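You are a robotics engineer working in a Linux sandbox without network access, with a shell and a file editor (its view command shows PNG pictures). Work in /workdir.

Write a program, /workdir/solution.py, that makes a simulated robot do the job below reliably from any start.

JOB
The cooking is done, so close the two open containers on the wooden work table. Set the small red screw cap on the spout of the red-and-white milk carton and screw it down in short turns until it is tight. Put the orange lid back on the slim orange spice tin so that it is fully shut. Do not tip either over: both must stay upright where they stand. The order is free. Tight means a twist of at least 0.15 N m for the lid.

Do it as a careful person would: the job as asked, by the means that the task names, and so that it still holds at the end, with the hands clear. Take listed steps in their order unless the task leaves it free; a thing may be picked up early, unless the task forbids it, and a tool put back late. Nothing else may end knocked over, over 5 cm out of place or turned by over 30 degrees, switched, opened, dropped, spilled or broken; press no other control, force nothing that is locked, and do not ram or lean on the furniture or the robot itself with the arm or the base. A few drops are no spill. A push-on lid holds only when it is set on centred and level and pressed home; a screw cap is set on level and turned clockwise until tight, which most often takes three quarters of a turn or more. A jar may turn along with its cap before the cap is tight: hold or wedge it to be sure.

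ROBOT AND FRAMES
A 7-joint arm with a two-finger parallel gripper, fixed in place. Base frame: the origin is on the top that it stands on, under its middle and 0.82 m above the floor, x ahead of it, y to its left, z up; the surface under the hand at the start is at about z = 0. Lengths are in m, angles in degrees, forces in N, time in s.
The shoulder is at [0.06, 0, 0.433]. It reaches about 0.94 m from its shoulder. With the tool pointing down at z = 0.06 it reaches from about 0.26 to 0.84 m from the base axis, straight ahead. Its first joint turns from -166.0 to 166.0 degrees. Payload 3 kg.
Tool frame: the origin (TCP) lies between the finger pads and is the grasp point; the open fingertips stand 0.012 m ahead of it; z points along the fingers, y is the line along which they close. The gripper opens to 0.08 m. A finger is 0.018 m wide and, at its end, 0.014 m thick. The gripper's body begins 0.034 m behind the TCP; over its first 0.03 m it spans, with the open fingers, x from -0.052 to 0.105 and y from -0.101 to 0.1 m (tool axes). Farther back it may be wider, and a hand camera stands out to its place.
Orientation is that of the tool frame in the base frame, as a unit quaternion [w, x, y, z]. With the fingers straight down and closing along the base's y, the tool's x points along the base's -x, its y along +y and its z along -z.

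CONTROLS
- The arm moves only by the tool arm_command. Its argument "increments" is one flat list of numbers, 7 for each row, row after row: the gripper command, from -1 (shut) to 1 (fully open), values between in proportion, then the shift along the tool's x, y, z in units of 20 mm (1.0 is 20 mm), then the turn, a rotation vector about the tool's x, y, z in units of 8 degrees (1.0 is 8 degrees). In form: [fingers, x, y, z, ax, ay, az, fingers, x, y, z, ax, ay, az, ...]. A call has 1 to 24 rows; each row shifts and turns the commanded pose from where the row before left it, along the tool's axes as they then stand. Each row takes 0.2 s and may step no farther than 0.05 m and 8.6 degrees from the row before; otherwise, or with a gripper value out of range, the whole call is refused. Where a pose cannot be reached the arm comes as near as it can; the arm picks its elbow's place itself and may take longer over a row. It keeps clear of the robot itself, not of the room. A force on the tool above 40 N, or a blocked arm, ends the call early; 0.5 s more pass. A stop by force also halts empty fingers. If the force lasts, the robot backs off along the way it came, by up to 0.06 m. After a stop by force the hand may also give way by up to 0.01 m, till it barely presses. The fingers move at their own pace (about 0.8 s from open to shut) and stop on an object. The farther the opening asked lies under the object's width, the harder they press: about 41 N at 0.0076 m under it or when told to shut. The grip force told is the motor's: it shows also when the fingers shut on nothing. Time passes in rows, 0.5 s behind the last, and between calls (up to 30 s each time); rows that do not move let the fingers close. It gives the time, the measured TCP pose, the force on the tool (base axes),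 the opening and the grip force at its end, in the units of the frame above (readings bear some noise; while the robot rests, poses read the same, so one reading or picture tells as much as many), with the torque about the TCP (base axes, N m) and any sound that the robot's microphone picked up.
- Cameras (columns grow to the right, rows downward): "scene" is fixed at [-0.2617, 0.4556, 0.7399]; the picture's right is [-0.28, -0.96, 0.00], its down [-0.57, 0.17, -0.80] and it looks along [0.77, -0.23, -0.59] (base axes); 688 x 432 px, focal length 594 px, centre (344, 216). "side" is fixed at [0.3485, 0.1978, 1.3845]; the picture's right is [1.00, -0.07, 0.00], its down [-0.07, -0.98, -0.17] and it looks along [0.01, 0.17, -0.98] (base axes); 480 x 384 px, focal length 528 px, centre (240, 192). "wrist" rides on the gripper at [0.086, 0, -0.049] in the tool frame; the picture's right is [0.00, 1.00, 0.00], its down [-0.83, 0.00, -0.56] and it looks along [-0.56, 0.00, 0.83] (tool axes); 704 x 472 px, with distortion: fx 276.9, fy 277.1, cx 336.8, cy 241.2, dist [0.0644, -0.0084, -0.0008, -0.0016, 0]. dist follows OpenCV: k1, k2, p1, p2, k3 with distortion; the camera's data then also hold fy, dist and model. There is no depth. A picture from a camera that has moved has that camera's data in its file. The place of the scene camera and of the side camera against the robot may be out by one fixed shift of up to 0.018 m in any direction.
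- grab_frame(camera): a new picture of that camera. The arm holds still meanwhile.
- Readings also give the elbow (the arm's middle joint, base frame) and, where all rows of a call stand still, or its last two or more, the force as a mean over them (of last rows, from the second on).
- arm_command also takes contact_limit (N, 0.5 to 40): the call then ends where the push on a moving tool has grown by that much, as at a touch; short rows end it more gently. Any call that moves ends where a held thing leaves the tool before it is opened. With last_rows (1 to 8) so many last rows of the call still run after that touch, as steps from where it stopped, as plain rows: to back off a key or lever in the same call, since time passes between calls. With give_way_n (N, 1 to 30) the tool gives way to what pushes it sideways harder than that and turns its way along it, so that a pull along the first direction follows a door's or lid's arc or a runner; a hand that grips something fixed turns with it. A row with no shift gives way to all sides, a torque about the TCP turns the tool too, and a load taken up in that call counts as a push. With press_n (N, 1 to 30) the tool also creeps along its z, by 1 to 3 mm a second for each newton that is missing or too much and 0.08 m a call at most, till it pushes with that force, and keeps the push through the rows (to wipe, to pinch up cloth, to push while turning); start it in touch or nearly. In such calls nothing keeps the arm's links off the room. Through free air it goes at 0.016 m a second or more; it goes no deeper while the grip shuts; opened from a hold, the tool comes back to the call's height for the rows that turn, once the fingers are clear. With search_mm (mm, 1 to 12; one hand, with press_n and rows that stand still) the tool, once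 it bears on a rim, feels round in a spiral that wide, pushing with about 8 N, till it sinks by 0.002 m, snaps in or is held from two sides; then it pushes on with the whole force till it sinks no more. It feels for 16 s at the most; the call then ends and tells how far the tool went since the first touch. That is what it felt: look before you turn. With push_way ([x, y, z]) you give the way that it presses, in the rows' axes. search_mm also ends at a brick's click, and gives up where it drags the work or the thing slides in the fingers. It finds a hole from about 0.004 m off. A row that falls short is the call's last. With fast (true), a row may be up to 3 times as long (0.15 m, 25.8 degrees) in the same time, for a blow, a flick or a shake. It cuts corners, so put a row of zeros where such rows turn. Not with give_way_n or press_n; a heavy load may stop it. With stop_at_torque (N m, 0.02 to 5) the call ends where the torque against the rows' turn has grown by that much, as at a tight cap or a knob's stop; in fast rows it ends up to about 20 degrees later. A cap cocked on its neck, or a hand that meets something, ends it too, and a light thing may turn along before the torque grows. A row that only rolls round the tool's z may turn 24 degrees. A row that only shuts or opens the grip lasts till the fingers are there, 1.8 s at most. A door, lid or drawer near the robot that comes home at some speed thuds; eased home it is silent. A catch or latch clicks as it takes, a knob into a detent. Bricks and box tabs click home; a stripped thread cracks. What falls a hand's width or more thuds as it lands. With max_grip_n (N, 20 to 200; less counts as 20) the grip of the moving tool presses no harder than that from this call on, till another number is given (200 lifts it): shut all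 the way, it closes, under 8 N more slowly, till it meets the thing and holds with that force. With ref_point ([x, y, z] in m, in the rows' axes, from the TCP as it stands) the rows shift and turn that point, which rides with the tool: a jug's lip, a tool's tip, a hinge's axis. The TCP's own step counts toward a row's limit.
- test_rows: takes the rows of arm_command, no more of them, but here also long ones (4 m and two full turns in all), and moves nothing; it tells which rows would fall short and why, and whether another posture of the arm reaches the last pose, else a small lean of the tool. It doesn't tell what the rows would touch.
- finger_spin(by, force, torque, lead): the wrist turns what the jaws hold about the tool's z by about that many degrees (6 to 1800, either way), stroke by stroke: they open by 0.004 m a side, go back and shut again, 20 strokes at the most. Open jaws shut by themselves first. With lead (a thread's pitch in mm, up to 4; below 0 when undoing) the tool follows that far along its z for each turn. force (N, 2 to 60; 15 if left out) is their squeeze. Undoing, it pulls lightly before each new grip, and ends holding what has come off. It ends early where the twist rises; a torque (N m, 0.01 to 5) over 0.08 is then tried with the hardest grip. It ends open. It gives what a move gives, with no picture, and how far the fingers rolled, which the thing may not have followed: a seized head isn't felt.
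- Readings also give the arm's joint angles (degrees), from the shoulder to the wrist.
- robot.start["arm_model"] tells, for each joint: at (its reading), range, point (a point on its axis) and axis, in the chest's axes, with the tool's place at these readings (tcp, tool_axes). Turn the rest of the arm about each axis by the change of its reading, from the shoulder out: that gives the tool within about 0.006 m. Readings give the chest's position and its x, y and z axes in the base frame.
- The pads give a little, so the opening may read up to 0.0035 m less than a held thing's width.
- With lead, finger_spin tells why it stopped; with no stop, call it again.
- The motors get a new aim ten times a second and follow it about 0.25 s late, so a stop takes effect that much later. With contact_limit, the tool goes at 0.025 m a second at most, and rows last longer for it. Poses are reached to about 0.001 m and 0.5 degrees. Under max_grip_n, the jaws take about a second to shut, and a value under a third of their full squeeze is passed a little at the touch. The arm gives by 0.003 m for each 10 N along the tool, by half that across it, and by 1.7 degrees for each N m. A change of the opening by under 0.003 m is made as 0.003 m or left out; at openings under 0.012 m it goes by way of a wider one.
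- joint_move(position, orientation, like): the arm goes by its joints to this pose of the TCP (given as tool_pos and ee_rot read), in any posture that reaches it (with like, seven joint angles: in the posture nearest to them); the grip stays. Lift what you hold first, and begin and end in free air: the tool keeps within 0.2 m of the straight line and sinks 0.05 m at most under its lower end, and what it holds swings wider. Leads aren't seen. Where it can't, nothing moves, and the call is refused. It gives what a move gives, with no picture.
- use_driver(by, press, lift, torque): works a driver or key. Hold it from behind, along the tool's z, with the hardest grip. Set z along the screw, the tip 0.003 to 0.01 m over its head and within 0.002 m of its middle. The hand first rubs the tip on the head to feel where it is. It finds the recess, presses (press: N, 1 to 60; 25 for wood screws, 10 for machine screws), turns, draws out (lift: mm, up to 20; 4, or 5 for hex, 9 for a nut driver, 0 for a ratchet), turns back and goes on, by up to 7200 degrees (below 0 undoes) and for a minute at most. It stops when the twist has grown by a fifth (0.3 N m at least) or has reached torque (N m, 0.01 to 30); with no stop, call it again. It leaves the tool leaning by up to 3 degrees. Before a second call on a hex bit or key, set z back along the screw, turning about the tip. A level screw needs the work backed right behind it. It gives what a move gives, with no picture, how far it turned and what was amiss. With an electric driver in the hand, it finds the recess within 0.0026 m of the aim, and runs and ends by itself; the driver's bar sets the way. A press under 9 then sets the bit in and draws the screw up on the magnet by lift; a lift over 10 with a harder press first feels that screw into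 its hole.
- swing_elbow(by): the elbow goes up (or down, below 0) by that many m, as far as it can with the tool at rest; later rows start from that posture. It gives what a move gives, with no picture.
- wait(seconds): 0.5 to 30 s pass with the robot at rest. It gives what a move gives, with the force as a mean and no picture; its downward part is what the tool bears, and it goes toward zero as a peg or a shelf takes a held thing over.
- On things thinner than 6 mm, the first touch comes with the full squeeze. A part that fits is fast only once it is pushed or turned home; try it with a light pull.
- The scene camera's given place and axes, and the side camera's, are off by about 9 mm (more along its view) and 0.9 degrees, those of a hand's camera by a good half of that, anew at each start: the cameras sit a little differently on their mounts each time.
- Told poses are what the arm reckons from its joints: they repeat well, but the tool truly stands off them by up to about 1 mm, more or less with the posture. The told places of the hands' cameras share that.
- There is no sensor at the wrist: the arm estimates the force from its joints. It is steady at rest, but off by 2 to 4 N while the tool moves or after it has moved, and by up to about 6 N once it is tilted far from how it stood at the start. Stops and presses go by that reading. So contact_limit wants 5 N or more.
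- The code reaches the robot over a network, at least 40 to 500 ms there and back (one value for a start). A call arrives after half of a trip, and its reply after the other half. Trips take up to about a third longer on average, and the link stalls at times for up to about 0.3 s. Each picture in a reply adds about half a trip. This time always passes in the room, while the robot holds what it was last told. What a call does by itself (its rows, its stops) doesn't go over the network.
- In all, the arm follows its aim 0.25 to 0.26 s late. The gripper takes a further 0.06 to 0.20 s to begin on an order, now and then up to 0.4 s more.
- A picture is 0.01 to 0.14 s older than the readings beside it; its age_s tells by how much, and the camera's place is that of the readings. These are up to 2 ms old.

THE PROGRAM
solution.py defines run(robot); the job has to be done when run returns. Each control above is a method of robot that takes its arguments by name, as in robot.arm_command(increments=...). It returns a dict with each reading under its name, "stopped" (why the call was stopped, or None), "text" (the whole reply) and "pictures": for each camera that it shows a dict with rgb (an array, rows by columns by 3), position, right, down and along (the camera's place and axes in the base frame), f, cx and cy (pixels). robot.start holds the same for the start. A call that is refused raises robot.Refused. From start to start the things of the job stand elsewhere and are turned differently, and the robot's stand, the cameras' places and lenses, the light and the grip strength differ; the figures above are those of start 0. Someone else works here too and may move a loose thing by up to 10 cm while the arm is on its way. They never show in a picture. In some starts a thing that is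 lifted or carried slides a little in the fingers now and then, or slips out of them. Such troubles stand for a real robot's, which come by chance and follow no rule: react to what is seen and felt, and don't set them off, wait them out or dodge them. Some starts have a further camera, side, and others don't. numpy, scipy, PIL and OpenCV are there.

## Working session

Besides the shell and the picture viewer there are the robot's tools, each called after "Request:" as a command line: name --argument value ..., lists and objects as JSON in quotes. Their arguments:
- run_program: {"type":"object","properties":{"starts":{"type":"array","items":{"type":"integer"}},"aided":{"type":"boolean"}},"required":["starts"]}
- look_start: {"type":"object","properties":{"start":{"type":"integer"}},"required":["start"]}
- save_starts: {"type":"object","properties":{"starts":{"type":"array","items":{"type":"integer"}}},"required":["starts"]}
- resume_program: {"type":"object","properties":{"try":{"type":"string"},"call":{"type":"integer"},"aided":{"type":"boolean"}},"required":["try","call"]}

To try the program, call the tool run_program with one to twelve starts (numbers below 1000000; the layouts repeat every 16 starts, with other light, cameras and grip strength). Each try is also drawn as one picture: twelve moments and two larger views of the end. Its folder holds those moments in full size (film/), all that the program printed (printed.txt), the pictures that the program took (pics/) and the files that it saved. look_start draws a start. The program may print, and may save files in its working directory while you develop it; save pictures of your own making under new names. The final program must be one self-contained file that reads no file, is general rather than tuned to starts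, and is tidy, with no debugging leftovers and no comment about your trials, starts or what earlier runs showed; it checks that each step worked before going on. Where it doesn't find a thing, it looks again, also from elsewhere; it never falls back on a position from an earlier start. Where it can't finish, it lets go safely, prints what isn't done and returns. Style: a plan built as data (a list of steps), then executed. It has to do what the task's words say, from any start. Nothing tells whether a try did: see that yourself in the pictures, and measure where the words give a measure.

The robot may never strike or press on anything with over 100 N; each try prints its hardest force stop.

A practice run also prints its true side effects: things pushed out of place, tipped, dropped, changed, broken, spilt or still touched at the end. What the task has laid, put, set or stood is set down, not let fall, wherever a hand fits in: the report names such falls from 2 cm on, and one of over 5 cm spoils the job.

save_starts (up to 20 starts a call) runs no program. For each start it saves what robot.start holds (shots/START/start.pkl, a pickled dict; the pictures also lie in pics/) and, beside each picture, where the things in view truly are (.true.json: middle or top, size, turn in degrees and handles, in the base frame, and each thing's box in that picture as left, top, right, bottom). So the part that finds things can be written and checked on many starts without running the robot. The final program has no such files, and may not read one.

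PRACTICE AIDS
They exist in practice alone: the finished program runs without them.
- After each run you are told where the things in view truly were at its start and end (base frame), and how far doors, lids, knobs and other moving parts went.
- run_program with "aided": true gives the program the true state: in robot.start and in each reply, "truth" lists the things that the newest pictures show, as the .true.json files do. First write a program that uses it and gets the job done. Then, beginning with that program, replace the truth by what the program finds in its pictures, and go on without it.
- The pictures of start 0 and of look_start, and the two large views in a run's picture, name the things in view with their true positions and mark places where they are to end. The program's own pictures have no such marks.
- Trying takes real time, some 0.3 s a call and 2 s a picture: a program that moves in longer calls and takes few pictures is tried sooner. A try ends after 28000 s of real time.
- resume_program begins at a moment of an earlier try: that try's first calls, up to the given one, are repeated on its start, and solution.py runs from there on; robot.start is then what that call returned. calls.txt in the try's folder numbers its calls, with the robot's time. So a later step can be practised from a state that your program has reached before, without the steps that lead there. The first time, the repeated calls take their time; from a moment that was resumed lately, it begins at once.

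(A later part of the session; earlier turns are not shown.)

Request:
run_program --starts '[10,40,44,45,50,52]' --aided true

```text
start 10: the program ran to its end; ended at 633 s after 591 calls; force stops 0; side effects: none; picture: runs/035_start10/film.png
truly, at the start (base frame, m): milk carton middle [0.334, 0.202, 0.099], turned 4.0 degrees; cinnamon tin middle [0.615, 0.515, 0.054], turned -111.0 degrees; coffee mill wheel middle [0.669, -0.047, 0.183], turned to 0.0 degrees (shut 0.0, open 360.0); unshelled almond middle [0.453, 0.069, 0.015], turned -135.0 degrees; unshelled almond middle [0.425, 0.095, 0.015], turned -137.0 degrees; unshelled almond middle [0.416, 0.034, 0.015], turned -131.0 degrees; unshelled almond middle [0.401, 0.117, 0.015], turned -131.0 degrees; unshelled almond middle [0.393, 0.059, 0.015], turned -145.0 degrees; glazed bowl middle [0.506, 0.202, 0.025], turned -42.0 degrees; almond basket middle [0.392, 0.06, 0.015], turned -135.0 degrees; unshelled almond middle [0.367, 0.083, 0.015], turned -131.0 degrees; unshelled almond middle [0.384, -0.001, 0.015], turned -143.0 degrees; unshelled almond middle [0.36, 0.026, 0.015], turned -143.0 degrees; unshelled almond middle [0.335, 0.052, 0.015], turned -126.0 degrees; green-banded coffee cup middle [0.609, 0.275, 0.029], turned 165.0 degrees; lid middle [0.41, 0.297, 0.006], turned 135.0 degrees
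truly, at the end (base frame, m): milk carton middle [0.329, 0.203, 0.099], turned 3.0 degrees; cinnamon tin middle [0.614, 0.515, 0.054], turned -111.0 degrees; cinnamon tin lid middle [0.614, 0.515, 0.103], turned 134.0 degrees; chocolate box middle [0.725, 0.421, 0.05], turned -127.0 degrees; noodle box middle [0.817, 0.499, 0.06], turned -141.0 degrees; green-banded coffee cup middle [0.609, 0.275, 0.029], turned 165.0 degrees; brass weight middle [0.849, 0.304, 0.018], turned -135.0 degrees; brass weight middle [0.88, 0.336, 0.022], turned -135.0 degrees; brass weight middle [0.824, 0.279, 0.014], turned -135.0 degrees; glazed bowl middle [0.506, 0.202, 0.025], turned -42.0 degrees; lid middle [0.329, 0.203, 0.196], turned 70.0 degrees; brass weight middle [0.919, 0.375, 0.03], turned -135.0 degrees
truly, parts that move: coffee mill wheel turns from 0 (shut) to 360 (open) degrees: 0 at the start, 0 to 0 on the way, 0 at the end
Could not set the cap on the spout: practice drop
Could not check the cap: the cap stands too high
Could not set the lid on the tin: practice drop
Both containers are closed.

start 40: the program ran to its end; ended at 421 s after 427 calls; force stops 0; side effects: none; picture: runs/035_start40/film.png
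truly, at the start (base frame, m): milk carton middle [0.211, 0.299, 0.099], turned -161.0 degrees; cinnamon tin middle [0.535, 0.544, 0.054], turned 160.0 degrees; coffee mill wheel middle [0.633, -0.082, 0.183], turned to 0.0 degrees (shut 0.0, open 360.0); glazed bowl middle [0.47, 0.166, 0.025], turned -42.0 degrees; unshelled almond middle [0.418, 0.034, 0.015], turned -135.0 degrees; unshelled almond middle [0.389, 0.06, 0.015], turned -137.0 degrees; unshelled almond middle [0.366, 0.082, 0.015], turned -131.0 degrees; green-banded coffee cup middle [0.574, 0.239, 0.029], turned 165.0 degrees; unshelled almond middle [0.358, 0.024, 0.015], turned -145.0 degrees; unshelled almond middle [0.38, -0.001, 0.015], turned -131.0 degrees; unshelled almond middle [0.331, 0.048, 0.015], turned -131.0 degrees; almond basket middle [0.357, 0.025, 0.015], turned -135.0 degrees; lid middle [0.375, 0.262, 0.006], turned 135.0 degrees; unshelled almond middle [0.325, -0.009, 0.015], turned -143.0 degrees; unshelled almond middle [0.348, -0.036, 0.015], turned -143.0 degrees; unshelled almond middle [0.299, 0.017, 0.015], turned -126.0 degrees
truly, at the end (base frame, m): milk carton middle [0.208, 0.3, 0.099], turned -162.0 degrees; cinnamon tin middle [0.534, 0.543, 0.054], turned 161.0 degrees; cinnamon tin lid middle [0.534, 0.543, 0.103], turned 138.0 degrees; chocolate box middle [0.689, 0.385, 0.05], turned -127.0 degrees; noodle box middle [0.781, 0.463, 0.06], turned -141.0 degrees; green-banded coffee cup middle [0.574, 0.239, 0.029], turned 165.0 degrees; lid middle [0.208, 0.3, 0.196], turned 34.0 degrees
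truly, parts that move: coffee mill wheel turns from 0 (shut) to 360 (open) degrees: 0 at the start, 0 to 0 on the way, 0 at the end; left table drawer slides from 0 (shut) to 328 (open) mm: 0 at the start, 0 to 0 on the way, 0 at the end
Could not set the cap on the spout: practice drop
Could not set the lid on the tin: practice drop
Both containers are closed.

start 44: the program ran to its end; ended at 528 s after 492 calls; force stops 0; side effects: tin/cap on the floor; picture: runs/035_start44/film.png
truly, at the start (base frame, m): milk carton middle [0.372, 0.416, 0.099], turned 138.0 degrees; cinnamon tin middle [0.504, 0.651, 0.054], turned -53.0 degrees; lid middle [0.41, 0.297, 0.006], turned 135.0 degrees; cinnamon tin lid middle [0.488, 0.516, 0.007], turned 135.0 degrees
truly, at the end (base frame, m): milk carton middle [0.371, 0.416, 0.099], turned 138.0 degrees; cinnamon tin middle [0.504, 0.651, 0.054], turned -52.0 degrees; coffee mill wheel middle [0.669, -0.047, 0.183], turned to 0.0 degrees (shut 0.0, open 360.0); unshelled almond middle [0.384, -0.001, 0.015], turned -143.0 degrees; unshelled almond middle [0.416, 0.034, 0.015], turned -131.0 degrees; unshelled almond middle [0.36, 0.026, 0.015], turned -143.0 degrees; unshelled almond middle [0.393, 0.059, 0.015], turned -145.0 degrees; almond cracker lever middle [0.563, -0.309, 0.231], turned to -0.0 degrees (shut 0.0, open 80.0); unshelled almond middle [0.335, 0.052, 0.015], turned -126.0 degrees; unshelled almond middle [0.367, 0.083, 0.015], turned -131.0 degrees; unshelled almond middle [0.453, 0.069, 0.015], turned -135.0 degrees; almond basket middle [0.392, 0.06, 0.015], turned -135.0 degrees; unshelled almond middle [0.425, 0.095, 0.015], turned -137.0 degrees; unshelled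 almond middle [0.401, 0.117, 0.015], turned -131.0 degrees; small clay dish middle [0.262, -0.035, 0.015], turned 135.0 degrees
truly, parts that move: coffee mill wheel turns from 0 (shut) to 360 (open) degrees: 0 at the start, 0 to 0 on the way, 0 at the end; almond cracker lever turns from 0 (shut) to 80 (open) degrees: -0 at the start, -0 to -0 on the way, -0 at the end
Could not set the cap on the spout: practice drop
Could not set the lid on the tin: practice drop
Could not see that the lid sits squarely: the fingers shut to 0.039 m, not on the lid
Could not see that the lid lies right side up: the lid is nowhere to be seen
Could not see that the lid lies right side up: the lid is nowhere to be seen
Could not see that the lid lies right side up: the lid is nowhere to be seen
Could not see that the lid lies right side up: the lid is nowhere to be seen
Could not see that the lid lies right side up: the lid is nowhere to be seen
Could not see that the lid lies right side up: the lid is nowhere to be seen
Not done: see that the lid lies right side up; bring the lid into the open; pick up the lid; set the lid on the tin; see that the lid sits squarely; press the lid home; check the lid

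start 45: the program ran to its end; ended at 1015 s after 758 calls; force stops 0; side effects: none; picture: runs/035_start45/film.png
truly, at the start (base frame, m): milk carton middle [0.314, 0.373, 0.099], turned -85.0 degrees; cinnamon tin middle [0.458, 0.432, 0.054], turned 161.0 degrees; cinnamon tin lid middle [0.488, 0.516, 0.007], turned 135.0 degrees; lid middle [0.41, 0.297, 0.006], turned 135.0 degrees
truly, at the end (base frame, m): milk carton middle [0.332, 0.385, 0.099], turned -122.0 degrees; cinnamon tin middle [0.458, 0.432, 0.054], turned 161.0 degrees; coffee mill wheel middle [0.669, -0.047, 0.183], turned to 0.0 degrees (shut 0.0, open 360.0); almond cracker lever middle [0.563, -0.309, 0.231], turned to -0.0 degrees (shut 0.0, open 80.0); citrus press lever middle [0.45, -0.436, 0.346], turned to -0.0 degrees (shut 0.0, open 80.0); unshelled almond middle [0.384, -0.001, 0.015], turned -143.0 degrees; unshelled almond middle [0.36, 0.026, 0.015], turned -143.0 degrees; unshelled almond middle [0.416, 0.034, 0.015], turned -131.0 degrees; unshelled almond middle [0.393, 0.059, 0.015], turned -145.0 degrees; unshelled almond middle [0.335, 0.052, 0.015], turned -126.0 degrees; almond basket middle [0.392, 0.06, 0.015], turned -135.0 degrees; unshelled almond middle [0.453, 0.069, 0.015], turned -135.0 degrees; unshelled almond middle [0.367, 0.083, 0.015], turned -131.0 degrees; small clay dish middle [0.262, -0.035, 0.015], turned 135.0 degrees; unshelled almond middle [0.425, 0.095, 0.015], turned -137.0 degrees; drinking glass middle [0.237, -0.166, 0.045], turned 44.0 degrees
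truly, parts that move: coffee mill wheel turns from 0 (shut) to 360 (open) degrees: 0 at the start, 0 to 0 on the way, 0 at the end; almond cracker lever turns from 0 (shut) to 80 (open) degrees: -0 at the start, -0 to -0 on the way, -0 at the end; citrus press lever turns from 0 (shut) to 80 (open) degrees: -0 at the start, -0 to -0 on the way, -0 at the end
Could not set the cap on the spout: practice drop
Could not screw the cap tight: the carton's top is not where it was
Could not check the cap: the cap stands too high
Could not check the cap: the cap stands too high
Could not check the cap: the cap stands too high
Could not check the cap: the cap stands too high
Could not check the cap: the cap stands too high
Could not screw the cap tight: the carton's top is not where it was
Could not set the lid on the tin: practice drop
Could not see that the lid sits squarely: the fingers shut to 0.039 m, not on the lid
Could not see that the lid lies right side up: the lid is nowhere to be seen
Could not see that the lid lies right side up: the lid is nowhere to be seen
Could not see that the lid lies right side up: the lid is nowhere to be seen
Could not see that the lid lies right side up: the lid is nowhere to be seen
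Could not see that the lid lies right side up: the lid is nowhere to be seen
Could not see that the lid lies right side up: the lid is nowhere to be seen
Not done: screw the cap tight; check the cap; see that the lid lies right side up; bring the lid into the open; pick up the lid; set the lid on the tin; see that the lid sits squarely; press the lid home; check the lid

start 50: the program ran to its end; ended at 543 s after 519 calls; force stops 0; side effects: none; picture: runs/035_start50/film.png
truly, at the start (base frame, m): milk carton middle [0.506, 0.337, 0.099], turned -120.0 degrees; cinnamon tin middle [0.619, 0.479, 0.054], turned 134.0 degrees; coffee mill wheel middle [0.633, -0.082, 0.183], turned to 0.0 degrees (shut 0.0, open 360.0); glazed bowl middle [0.47, 0.166, 0.025], turned -42.0 degrees; unshelled almond middle [0.389, 0.06, 0.015], turned -137.0 degrees; unshelled almond middle [0.418, 0.034, 0.015], turned -135.0 degrees; unshelled almond middle [0.366, 0.082, 0.015], turned -131.0 degrees; unshelled almond middle [0.358, 0.024, 0.015], turned -145.0 degrees; unshelled almond middle [0.38, -0.001, 0.015], turned -131.0 degrees; unshelled almond middle [0.331, 0.048, 0.015], turned -131.0 degrees; almond basket middle [0.357, 0.025, 0.015], turned -135.0 degrees; green-banded coffee cup middle [0.574, 0.239, 0.029], turned 165.0 degrees; unshelled almond middle [0.325, -0.009, 0.015], turned -143.0 degrees; unshelled almond middle [0.299, 0.017, 0.015], turned -126.0 degrees; unshelled almond middle [0.348, -0.036, 0.015], turned -143.0 degrees; lid middle [0.375, 0.262, 0.006], turned 135.0 degrees
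truly, at the end (base frame, m): milk carton middle [0.504, 0.336, 0.099], turned -120.0 degrees; cinnamon tin middle [0.618, 0.478, 0.054], turned 132.0 degrees; cinnamon tin lid middle [0.618, 0.478, 0.103], turned -154.0 degrees; lid middle [0.504, 0.336, 0.196], turned -141.0 degrees; chocolate box middle [0.689, 0.385, 0.05], turned -127.0 degrees; noodle box middle [0.781, 0.463, 0.06], turned -141.0 degrees; green-banded coffee cup middle [0.574, 0.239, 0.029], turned 165.0 degrees; brass weight middle [0.845, 0.301, 0.022], turned -135.0 degrees; brass weight middle [0.813, 0.269, 0.018], turned -135.0 degrees; brass weight middle [0.884, 0.339, 0.03], turned -135.0 degrees; brass weight middle [0.788, 0.244, 0.014], turned -135.0 degrees; brass weight middle [0.93, 0.385, 0.038], turned -135.0 degrees; glazed bowl middle [0.47, 0.166, 0.025], turned -42.0 degrees
truly, parts that move: coffee mill wheel turns from 0 (shut) to 360 (open) degrees: 0 at the start, 0 to 0 on the way, 0 at the end; left table drawer slides from 0 (shut) to 328 (open) mm: 0 at the start, 0 to 0 on the way, 0 at the end
Could not set the cap on the spout: practice drop
Could not see that the cap sits squarely: the fingers shut to 0.021 m, not on the cap
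Could not set the lid on the tin: practice drop
Could not see that the lid sits squarely: the fingers shut to 0.039 m, not on the lid
Could not pick up the lid: there is no room for the hand at the lid
Both containers are closed.

start 52: the program ran to its end; ended at 422 s after 435 calls; force stops 0; side effects: none; picture: runs/035_start52/film.png
truly, at the start (base frame, m): milk carton middle [0.188, 0.256, 0.099], turned -81.0 degrees; cinnamon tin middle [0.298, 0.387, 0.054], turned 115.0 degrees; coffee mill wheel middle [0.598, -0.117, 0.183], turned to 0.0 degrees (shut 0.0, open 360.0); green-banded coffee cup middle [0.538, 0.204, 0.029], turned 165.0 degrees; glazed bowl middle [0.435, 0.131, 0.025], turned -42.0 degrees; chocolate box middle [0.654, 0.35, 0.05], turned -127.0 degrees; lid middle [0.339, 0.226, 0.006], turned 135.0 degrees; unshelled almond middle [0.382, -0.002, 0.015], turned -135.0 degrees
truly, at the end (base frame, m): milk carton middle [0.19, 0.257, 0.099], turned -81.0 degrees; cinnamon tin middle [0.298, 0.386, 0.054], turned 113.0 degrees; cinnamon tin lid middle [0.298, 0.386, 0.103], turned -50.0 degrees; lid middle [0.19, 0.257, 0.196], turned 89.0 degrees; glazed bowl middle [0.435, 0.131, 0.025], turned -42.0 degrees; green-banded coffee cup middle [0.538, 0.204, 0.029], turned 165.0 degrees; chocolate box middle [0.654, 0.35, 0.05], turned -127.0 degrees
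truly, parts that move: coffee mill wheel turns from 0 (shut) to 360 (open) degrees: 0 at the start, 0 to 0 on the way, 0 at the end; left table drawer slides from 0 (shut) to 328 (open) mm: 0 at the start, 0 to 0 on the way, 0 at the end
Could not set the cap on the spout: practice drop
Could not set the lid on the tin: practice drop
Could not see that the lid sits squarely: the fingers shut to 0.039 m, not on the lid
Both containers are closed.
```

```bash
cd /workdir && ls && cat build.sh && wc -l src/*.py && ls runs | tail -20
```

```text
build.sh
dev
info.py
mont.py
pics
runs
shots
solution.py
src
src_v2
src_v3
src_v4
src_v5
src_v6
start0
tile.py
v
#!/bin/bash
# build.sh dev | final
cd /workdir
if [ "$1" = final ]; then cat src/*.py | grep -v '#D$' > solution.py; else cat src/*.py dev/hook.py $2 > solution.py; fi
python -c "import ast;ast.parse(open('solution.py').read())" && wc -l solution.py
   74 src/10_head.py
  175 src/20_view.py
  193 src/30_fit.py
  159 src/40_room.py
  148 src/50_arm.py
  703 src/60_job.py
 1452 total
033_start10
033_start13
033_start17
033_start19
033_start27
033_start28
033_start40
033_start8
034_start10
034_start13
034_start40
034_start42
034_start44
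034_start45
035_start10
035_start40
035_start44
035_start45
035_start50
035_start52
```

```bash
cd /workdir && cat src/10_head.py src/20_view.py src/30_fit.py
```

```text
"""Close the milk carton with its screw cap and the spice tin with its push-on lid.

The parts are found by colour and size, then measured by fitting their outlines in
pictures of the hand's camera, whose mount is calibrated along the way. Grasps are
chosen for their room against the carton, the tin and a stereo map of the clutter.
Lengths are in m, angles in degrees, forces in N. A pose is (x, y, z, yaw, lean).
"""
from dataclasses import dataclass, field
from enum import IntEnum
from typing import Callable

import cv2
import numpy as np
from scipy.spatial import cKDTree
from scipy.spatial.transform import Rotation

UP = np.array([0.0, 0.0, 1.0])


@dataclass(frozen=True)
class Shape:
    """A part that is round about the vertical, or whose mouth is."""
    radius: float
    height: float
    circles: tuple      # (radius, height) of the circles that make up its outline
    colour: str


SHAPES = {
    "cap": Shape(0.0134, 0.0113, ((0.0129, 0.0), (0.0127, 0.0098), (0.0117, 0.0112)), "red"),
    "lid": Shape(0.0240, 0.014, ((0.0233, 0.0), (0.0233, 0.0128)), "orange"),
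    "carton": Shape(0.0345, 0.198, ((0.0160, 0.188), (0.0107, 0.198)), "pale"),
    "tin": Shape(0.020, 0.107, ((0.0187, 0.107),), "steel"),
}
CARTON_TOP = 0.185          # height of the carton's red top at its edges
FLANGE = SHAPES["carton"].circles[0]


class Trouble(Exception):
    """A step did not work; the text says why, and `back_to` the stage to take the work up from."""

    def __init__(self, text, back_to=None):
        super().__init__(text)
        self.back_to = back_to


def ramp(x, zero, one):
    return np.clip((x - zero) / (one - zero), 0.0, 1.0)


def turn(axis, degrees):
    return Rotation.from_euler(axis, degrees, degrees=True).as_matrix()


def ring(count, radius=1.0, z=0.0):
    angle = np.arange(count) * 2 * np.pi / count
    return np.c_[radius * np.cos(angle), radius * np.sin(angle), np.full(count, z)]


def unit(v):
    return v / np.maximum(np.linalg.norm(v, axis=-1, keepdims=True), 1e-12)


def apart(a, b):
    """The level distance between places."""
    return np.linalg.norm(np.asarray(a)[..., :2] - np.asarray(b)[..., :2], axis=-1)


def azimuth(place):
    return np.degrees(np.arctan2(place[1], place[0]))


def wrap(angle, period):
    return (angle + period / 2) % period - period / 2


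# ---------------------------------------------------------------- pictures

CAMERA_PLACE = np.array([0.086, 0.0, -0.049])       # the hand's camera in the tool frame
CAMERA_AXES = np.array([[0.0, 1.0, 0.0], [-0.8269, 0.0, -0.5623], [-0.5623, 0.0, 0.8269]])


class View:
    """A picture with its camera. `mount` is the camera's shift and turn off its told place."""

    def __init__(self, picture, mount=None):
        self.rgb = np.asarray(picture["rgb"])
        self.told_place = np.asarray(picture["position"], float)
        u, _, vt = np.linalg.svd([picture["right"], picture["down"], picture["along"]])
        self.told_axes = u @ vt
        self.focal = np.array([picture["f"], picture.get("fy", picture["f"])], float)
        self.centre = np.array([picture["cx"], picture["cy"]], float)
        self.dist = np.asarray(picture.get("dist", np.zeros(5)), float)
        self.matrix = np.array([[self.focal[0], 0, self.centre[0]], [0, self.focal[1], self.centre[1]], [0, 0, 1]])
        self.mount = np.zeros(6) if mount is None else mount

    def tool(self):
        """Place and axes of the tool, for a picture of the hand's camera."""
        axes = self.told_axes.T @ CAMERA_AXES
        return self.told_place - axes @ CAMERA_PLACE, axes

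    def camera(self, mount=None):
        mount = self.mount if mount is None else mount
        axes = Rotation.from_rotvec(mount[3:]).as_matrix() @ self.told_axes
        return self.told_place + self.told_axes.T @ mount[:3], axes

    def project(self, points, mount=None):
        place, axes = self.camera(mount)
        q = (points - place) @ axes.T
        depth = np.maximum(q[..., 2], 1e-3)
        x, y = np.clip(q[..., 0] / depth, -2, 2), np.clip(q[..., 1] / depth, -2, 2)
        k1, k2, p1, p2, k3 = self.dist
        rr = x * x + y * y
        radial = 1 + rr * (k1 + rr * (k2 + rr * k3))
        bent = np.stack([x * radial + 2 * p1 * x * y + p2 * (rr + 2 * x * x),
                         y * radial + 2 * p2 * x * y + p1 * (rr + 2 * y * y)], -1)
        return bent * self.focal + self.centre

    def rays(self, pixels):
        flat = cv2.undistortPoints(np.asarray(pixels, float).reshape(-1, 1, 2), self.matrix, self.dist)[:, 0]
        return np.c_[flat, np.ones(len(flat))] @ self.camera()[1]

    def on_level(self, pixels, z):
        """Where the pixels' rays meet the level z; far away for rays that do not go down."""
        place, rays = self.camera()[0], self.rays(pixels)
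        return place + rays * ((z - place[2]) / np.minimum(rays[:, 2], -1e-3))[:, None]

    def inside(self, pixels, margin=2):
        limit = np.array(self.rgb.shape[1::-1]) - 1 - margin
        return np.all((pixels >= margin) & (pixels <= limit), axis=-1)

    def smooth(self, sigma):
        return cv2.GaussianBlur(self.rgb.astype(np.float32), (0, 0), sigma)


def sample(image, pixels):
    """Values of an image at an (n, m, 2) array of pixel places."""
    pixels = pixels.astype(np.float32)
    return np.concatenate([cv2.remap(image, pixels[i:i + 30000], None, cv2.INTER_LINEAR)
                           for i in range(0, len(pixels), 30000)])


def colour_maps(view):
    """Each pixel's colour, by green and blue as parts of red, which stay the same in light and shade."""
    rgb = view.smooth(0.8)
    green, blue = ((rgb[..., channel] + 3) / (rgb[..., 0] + 3) for channel in (1, 2))
    pale = ramp(blue, 0.55, 0.70) * ramp(green, 0.65, 0.80)
    orange = ramp(green, 0.67, 0.59) * ramp(green - blue, 0.12, 0.20) * ramp(blue, 0.42, 0.32)
    return {"red": ramp(green, 0.50, 0.38) * ramp(green - blue, 0.24, 0.16),
            "orange": orange, "by orange": cv2.dilate(orange, np.ones((3, 3))),
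            "wood": ramp(green, 0.62, 0.66) * ramp(blue, 0.70, 0.64),
            "pale": pale, "steel": np.maximum(pale, ramp(rgb[..., 0], 32.0, 20.0))}


def table_top(view):
    """The largest stretch of wood in a picture of the hand's camera, leaving out the rows that show the fingers."""
    wood = (colour_maps(view)["wood"] > 0.5).astype(np.uint8)
    wood[int(0.7 * len(wood)):] = 0
    _, labels, stats, _ = cv2.connectedComponentsWithStats(cv2.morphologyEx(wood, cv2.MORPH_OPEN, np.ones((5, 5))))
    areas = np.r_[0, stats[1:, cv2.CC_STAT_AREA]]
    return ((labels == areas.argmax()) * wood).astype(np.float32)


def bare_places(views, around):
    """Places round a part, and well in reach, at which one of the pictures shows nothing but the table's wood."""
    distances = (0.03, 0.06, 0.09, 0.12, 0.16, 0.20, 0.25, 0.30, 0.35, 0.40, 0.46)
    places = around + np.vstack([ring(max(16, int(120 * distance)), distance) for distance in distances])
    patches = places[:, None] + np.r_[ring(6, 0.015), ring(12, 0.035)]
    told, bare = apart(patches, around) > 0.03, False
    for view in views:
        pixels = view.project(patches)
        wood = sample(table_top(view), pixels) * view.inside(pixels)
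        bare = bare | (np.sum(wood * told, 1) > 0.85 * told.sum(1))
    return places[bare & (np.abs(apart(places, [0, 0]) - 0.54) < 0.20)]


def likeness(view, maps, kind, feet):
    """How much the picture looks, from 0 to 1, as if such a thing stood at each of these feet."""
    shape = SHAPES[kind]
    sight = unit(feet + shape.height / 2 * UP - view.camera()[0])
    across = unit(np.cross(sight, UP))

    def share(colour, offsets):
        return sample(maps[colour], view.project(feet[:, None] + offsets)).mean(1)

    if kind == "carton":
        top = share("red", np.r_[ring(12, 0.024, CARTON_TOP), ring(12, 0.030, CARTON_TOP)])
        spout = ramp(share("pale", ring(12, 0.013, 0.190)), 0.0, 0.8)
        return top * spout * (1 - share("red", ring(16, 0.060, CARTON_TOP)))
    if kind == "tin":
        def strips(sides):
            return np.stack([shape.radius * (s * across + np.sqrt(max(0, 1 - s * s)) * np.cross(across, UP)) + z * UP
                             for s in sides for z in np.linspace(0.01, 0.08, 6)], 1)
        body = ramp(share("orange", strips((-0.75, -0.4, 0.0, 0.4, 0.75))), 0.0, 0.7)
        mouth = share("steel", np.r_[ring(8, 0.015, shape.height), ring(4, 0.006, shape.height)])
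        return body * mouth * (1 - share("orange", strips((-1.45, 1.45))))
    steep = np.abs(sight[:, 2:])
    upward = np.cross(across, sight) * (shape.radius * steep + shape.height / 2 * np.sqrt(1 - steep ** 2))

    def oval(disc):
        return (disc[None, :, :1] * (shape.radius * across)[:, None] + disc[None, :, 1:2] * upward[:, None]
                + shape.height / 2 * UP)
    body = share(shape.colour, oval(np.r_[ring(12, 0.8), ring(6, 0.45)]))
    if kind == "lid":       # of an overturned lid, only the rim shows
        rim = ramp(share("by orange", ring(24, shape.radius - 0.001, shape.height)), 0.4, 0.85)
        body = np.maximum(body, 0.9 * rim * share("wood", ring(8, 0.006, shape.height / 2)))
    return body * (1 - share(shape.colour, oval(ring(16, 1.35)))) ** 2


def spot(view, kind, near=None, within=0.15, count=3):
    """The likeliest places of a thing in reach, as (likeness, foot), best first."""
    shape, maps = SHAPES[kind], colour_maps(view)
    seeds = cv2.blur(maps[shape.colour], (5, 5)) > 0.25
    if kind in ("carton", "tin"):
        seeds &= cv2.dilate(maps["red" if kind == "carton" else "orange"], np.ones((61, 61))) > 0.8
    elif kind == "lid":
        seeds = cv2.morphologyEx(seeds.astype(np.uint8), cv2.MORPH_CLOSE, np.ones((61, 61)))
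    rows, columns = np.nonzero(seeds[::2, ::2])
    if not len(rows):
        return []
    level = {"carton": 0.190, "tin": shape.height}.get(kind, shape.height / 2)
    feet = view.on_level(2 * np.c_[columns, rows], level) * [1, 1, 0]
    feet = feet[(feet[:, 0] > 0.0) & (np.abs(apart(feet, [0.06, 0]) - 0.53) < 0.35)]
    if near is not None:
        feet = feet[apart(feet, near) < within]
    if not len(feet):
        return []
    scores, found = likeness(view, maps, kind, feet), []
    while len(found) < count and scores.max() > 0.15:
        best = scores.argmax()
        close = apart(feet, feet[best]) < 0.04
        found.append((float(scores[best]), feet[close & (scores > 0.95 * scores[best])].mean(0)))
        scores[close] = 0
    return found


def likely_places(views, kind):
    """Places where the pictures show such a thing, first those that several of them agree on."""
    found = [spot(view, kind) for view in views]

    def support(sighting):
        return sighting[0] + sum(max([score for score, foot in each if apart(foot, sighting[1]) < 0.06], default=0.0)
                                 for each in found)

    places = []
    for score, foot in sorted(sum(found, []), key=support, reverse=True):
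        if score > 0.25 and all(apart(foot, place) > 0.08 for place in places):
            places.append(foot)
    return places[:3]


# ---------------------------------------------------------------- measuring

WARMTH = np.array([1.0, -1.35, 0.0])    # above 0 for red and orange, 0 for wood and shadow, below 0 for white


@dataclass
class Edges:
    """Points of a part's outline (in its own axes), and where a picture shows them."""
    view: View
    points: np.ndarray
    pixels: np.ndarray
    normals: np.ndarray
    sought: int

    def misfit(self, foot, axes=np.eye(3), mount=None):
        """How far outside of the seen edge each point lies, in pixels."""
        shown = self.view.project(foot + self.points @ axes.T, mount)
        return np.sum((shown - self.pixels) * self.normals, 1)

    def agreement(self, foot, axes=np.eye(3), tolerance=0.8):
        """The share of the outline that was found within so many pixels, or within half a millimetre."""
        distances = np.linalg.norm(foot + self.points @ axes.T - self.view.told_place, axis=1)
        limits = np.maximum(tolerance, 0.0005 * self.view.focal[0] / distances)
        return np.sum(np.abs(self.misfit(foot, axes)) < limits) / self.sought


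def outline(view, circles, foot, axes, lower_edge=False):
    """The points of the circles (or of the lowest alone) that lie on their common outline, with outward normals."""
    points = np.vstack([ring(90, radius, z) for radius, z in circles])
    pixels = view.project(foot + points @ axes.T)
    tangents = view.project(foot + (points + 0.01 * np.cross(UP, points)) @ axes.T) - pixels
    normals = unit(tangents[:, ::-1] * [1, -1])
    hull = cv2.convexHull(pixels.astype(np.float32), returnPoints=False)[:, 0]
    normals *= np.sign(np.sum(normals * (pixels - pixels[hull].mean(0)), 1))[:, None]
    chosen = hull[points[hull, 2] == circles[0][1]] if lower_edge else hull
    return points[chosen], pixels[chosen], normals[chosen]


def trace(view, image, colour, points, pixels, normals, reach):
    """Seek, along each normal, the border of a patch of this colour (for steel: a bright line)."""
    steps = np.arange(-reach - 3.0, reach + 3.01, 0.25)
    profile = sample(image, pixels[:, None] + steps[None, :, None] * normals[:, None])

    def shifted(by):
        return profile[:, 12 + by:len(steps) - 12 + by]

    if colour == "steel":
        middle, sides = shifted(0)[..., 2], np.stack([shifted(-10)[..., 2], shifted(10)[..., 2]])
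        strength = (middle - sides.mean(0)) * ramp(middle - sides.max(0), 0.0, 4.0) / 4
    else:
        strength = (shifted(-3) - shifted(3)) @ WARMTH * (-1 if colour == "pale" else 1)
    best = np.clip(strength.argmax(1), 1, strength.shape[1] - 2)
    before, peak, after = (strength[np.arange(len(best)), best + k] for k in (-1, 0, 1))
    found = (peak > 2.5) & (peak >= np.maximum(before, after)) & view.inside(pixels, reach + 3)
    offset = steps[12 + best] + 0.125 * (after - before) / np.maximum(2 * peak - before - after, 1e-6)
    return Edges(view, points[found], (pixels + offset[:, None] * normals)[found], normals[found], len(points))


def adjust(misfit, start, expected, spread, tolerance, rounds=5):
    """Robust least squares on misfits in pixels, with each number held near what is expected."""
    numbers = np.array(start, float)
    for _ in range(rounds):
        now = misfit(numbers)
        slopes = np.stack([(misfit(numbers + 0.01 * step) - now) / 0.01 for step in np.diag(spread)], 1)
        weighted = slopes.T / (1 + (now / tolerance) ** 2)
        pull = weighted @ now + (numbers - expected) / spread
        numbers = numbers - spread * np.linalg.solve(weighted @ slopes + np.eye(len(numbers)), pull)
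    return numbers


def fit_outline(view, circles, colour, placing, start, spread, reaches, lower_edge=False):
    """Adjust the numbers that `placing` turns into (foot, axes) till the outline fits the picture."""
    image, numbers = view.smooth(0.7), np.array(start, float)
    for reach in reaches:
        edges = trace(view, image, colour, *outline(view, circles, *placing(numbers), lower_edge), reach)
        if len(edges.points) < 15:
            return numbers, edges, 0.0
        numbers = adjust(lambda v: edges.misfit(*placing(v)), numbers, start, np.array(spread), 0.3 * reach)
    return numbers, edges, edges.agreement(*placing(numbers))


def upright(foot):
    return foot, np.eye(3)


def measure(view, kind, foot, height_spread=0.0001):
    """Fit a thing that stands near this foot; gives its foot, its edges and the share of them that agree."""
    shape = SHAPES[kind]
    return fit_outline(view, shape.circles, shape.colour, upright, foot * [1, 1, 0], (0.01, 0.01, height_spread),
                       (8, 5, 3, 2, 2))


def measure_around(view, circles, colour, foot):
    """Fit an outline from a foot and from a little to each side of it; gives the best foot and its agreement."""
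    fits = [fit_outline(view, circles, colour, upright, foot + shift, (0.005, 0.005, 0.0001), (8, 5, 3, 2, 2))
            for shift in np.r_[np.zeros((1, 3)), ring(6, 0.004)]]
    foot, _, agreement = max(fits, key=lambda fit: fit[2])
    return foot * [1, 1, 0], agreement


def measure_height(view, kind, foot, axes, guesses, play=0.00002, lower_edge=True):
    """How far above this foot a part shows, sought from several guesses; gives that and the agreement."""
    shape = SHAPES[kind]
    fits = [fit_outline(view, shape.circles, shape.colour, lambda v: (foot + axes @ v, axes), guess * UP,
                        (play, play, 0.003), (6, 3, 2, 2), lower_edge) for guess in guesses]
    shift, _, agreement = max(fits, key=lambda fit: fit[2])
    return shift[2], agreement


def hollowness(view, kind, foot):
    """How much darker a part is just within its edge than on it: near 0 for its top, well above for its inside."""
    shape, red = SHAPES[kind], view.smooth(0.5)[..., 0]
    rings = np.array([ring(48, shape.radius - inset, shape.height) for inset in (0.0017, 0.0045)])
    edge, within = sample(red, view.project(foot + rings)) + 3
    return 1 - np.quantile(within / edge, 0.3)


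def calibrate(mount, sightings):
    """Fit the camera's mount together with the feet of things seen from several sides.

    `sightings` is a list of (foot, edges in each picture); gives the mount and the feet.
    """
    def misfit(v):
        return np.concatenate([edges.misfit(v[6 + 3 * i:9 + 3 * i], mount=v[:6])
                               for i, (_, seen) in enumerate(sightings) for edges in seen])

    feet = np.array([foot for foot, _ in sightings])
    expected = np.r_[np.zeros(6), (feet * [1, 1, 0]).ravel()]
    spread = np.r_[[0.004] * 3, [0.008] * 3, [0.02, 0.02, 0.0005] * len(feet)]
    numbers = np.r_[mount, feet.ravel()]
    for tolerance in (8.0, 2.0, 0.6):
        numbers = adjust(misfit, numbers, expected, spread, tolerance, rounds=3)
    return numbers[:6], numbers[6:].reshape(-1, 3)


def carton_heading(view, foot, near=None):
    """Fit the square of the carton's red top; gives its turn (of four alike) and the agreement."""
    half = SHAPES["carton"].radius
    quarters = [turn("z", 90 * i) for i in range(4)]

    def around(points):
        return np.vstack([np.asarray(points) @ q.T for q in quarters])

    if near is None:
        red, headings = colour_maps(view)["red"], np.arange(0.0, 90.0, 2.0)
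        corners = around([(half - a, half - b, CARTON_TOP) for a, b in ((0.003, 0.003), (0.003, 0.01), (0.01, 0.003))])
        beyond = around([(half + 0.004, y, CARTON_TOP) for y in np.linspace(-0.025, 0.025, 5)])
        shares = [sample(red, view.project(np.array([foot + p @ turn("z", h).T for h in headings]))).mean(1)
                  for p in (corners, beyond)]
        near = headings[np.argmax(shares[0] - shares[1])]
    points = around([(half, y, CARTON_TOP) for y in np.linspace(-0.031, 0.031, 24)])
    along = around([(0.0, 0.001, 0.0)] * 24)
    image, start = view.smooth(0.7), np.r_[foot, near]
    numbers = start
    for reach in (10, 5, 3):
        axes = turn("z", numbers[3])
        pixels = view.project(numbers[:3] + points @ axes.T)
        normals = unit((view.project(numbers[:3] + (points + along) @ axes.T) - pixels)[:, ::-1] * [1, -1])
        normals *= np.sign(np.sum(normals * (pixels - pixels.mean(0)), 1))[:, None]
        edges = trace(view, image, "red", points, pixels, normals, reach)
        numbers = adjust(lambda v: edges.misfit(v[:3], turn("z", v[3])), numbers, start,
                         np.array([0.001, 0.001, 0.0005, 10.0]), 0.4 * reach)
    return numbers[3], edges.agreement(numbers[:3], turn("z", numbers[3]), 1.5)


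def relief(views):
    """Points that stand above the table, from pictures taken side by side (plane-sweep stereo)."""
    first, images = views[0], [view.smooth(0.8) for view in views]
    height, width = first.rgb.shape[:2]
    grid = np.stack(np.meshgrid(np.arange(0, width, 2), np.arange(0, height, 2)), -1)
    own, place, rays = images[0][::2, ::2], first.camera()[0], first.rays(grid.reshape(-1, 2))
    rays = (rays / -np.minimum(rays[:, 2:], -0.05)).reshape(*own.shape)
    drops = 1 / np.linspace(1 / (place[2] + 0.02), 1 / (place[2] - 0.21), 80)
    costs = np.empty((len(drops), *own.shape[:2]), np.float32)
    for i, drop in enumerate(drops):
        points = (place + drop * rays).astype(np.float32)
        differences = [np.abs(sample(image, view.project(points)) - own).sum(2)
                       for view, image in zip(views[1:], images[1:])]
        costs[i] = cv2.blur(np.mean(differences, 0), (5, 5))
    best, least = costs.argmin(0), costs.min(0)
    rival = np.where(np.abs(np.arange(len(drops))[:, None, None] - best) > 3, costs, np.inf).min(0)
    points = place + drops[best][..., None] * rays
    sure = (rival > 1.5 * least + 2.0) & (points[..., 2] > 0.018) & (best < len(drops) - 1)
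    return condensed(points[sure])


def condensed(points):
    """Drop lone points and draw the others toward their neighbours, as stereo matching widens all edges."""
    distances, neighbours = cKDTree(points).query(points, 60, distance_upper_bound=0.01)
    counts = np.isfinite(distances).sum(1)
    return (np.r_[points, np.zeros((1, 3))][neighbours].sum(1) / counts[:, None])[counts >= 16]
```

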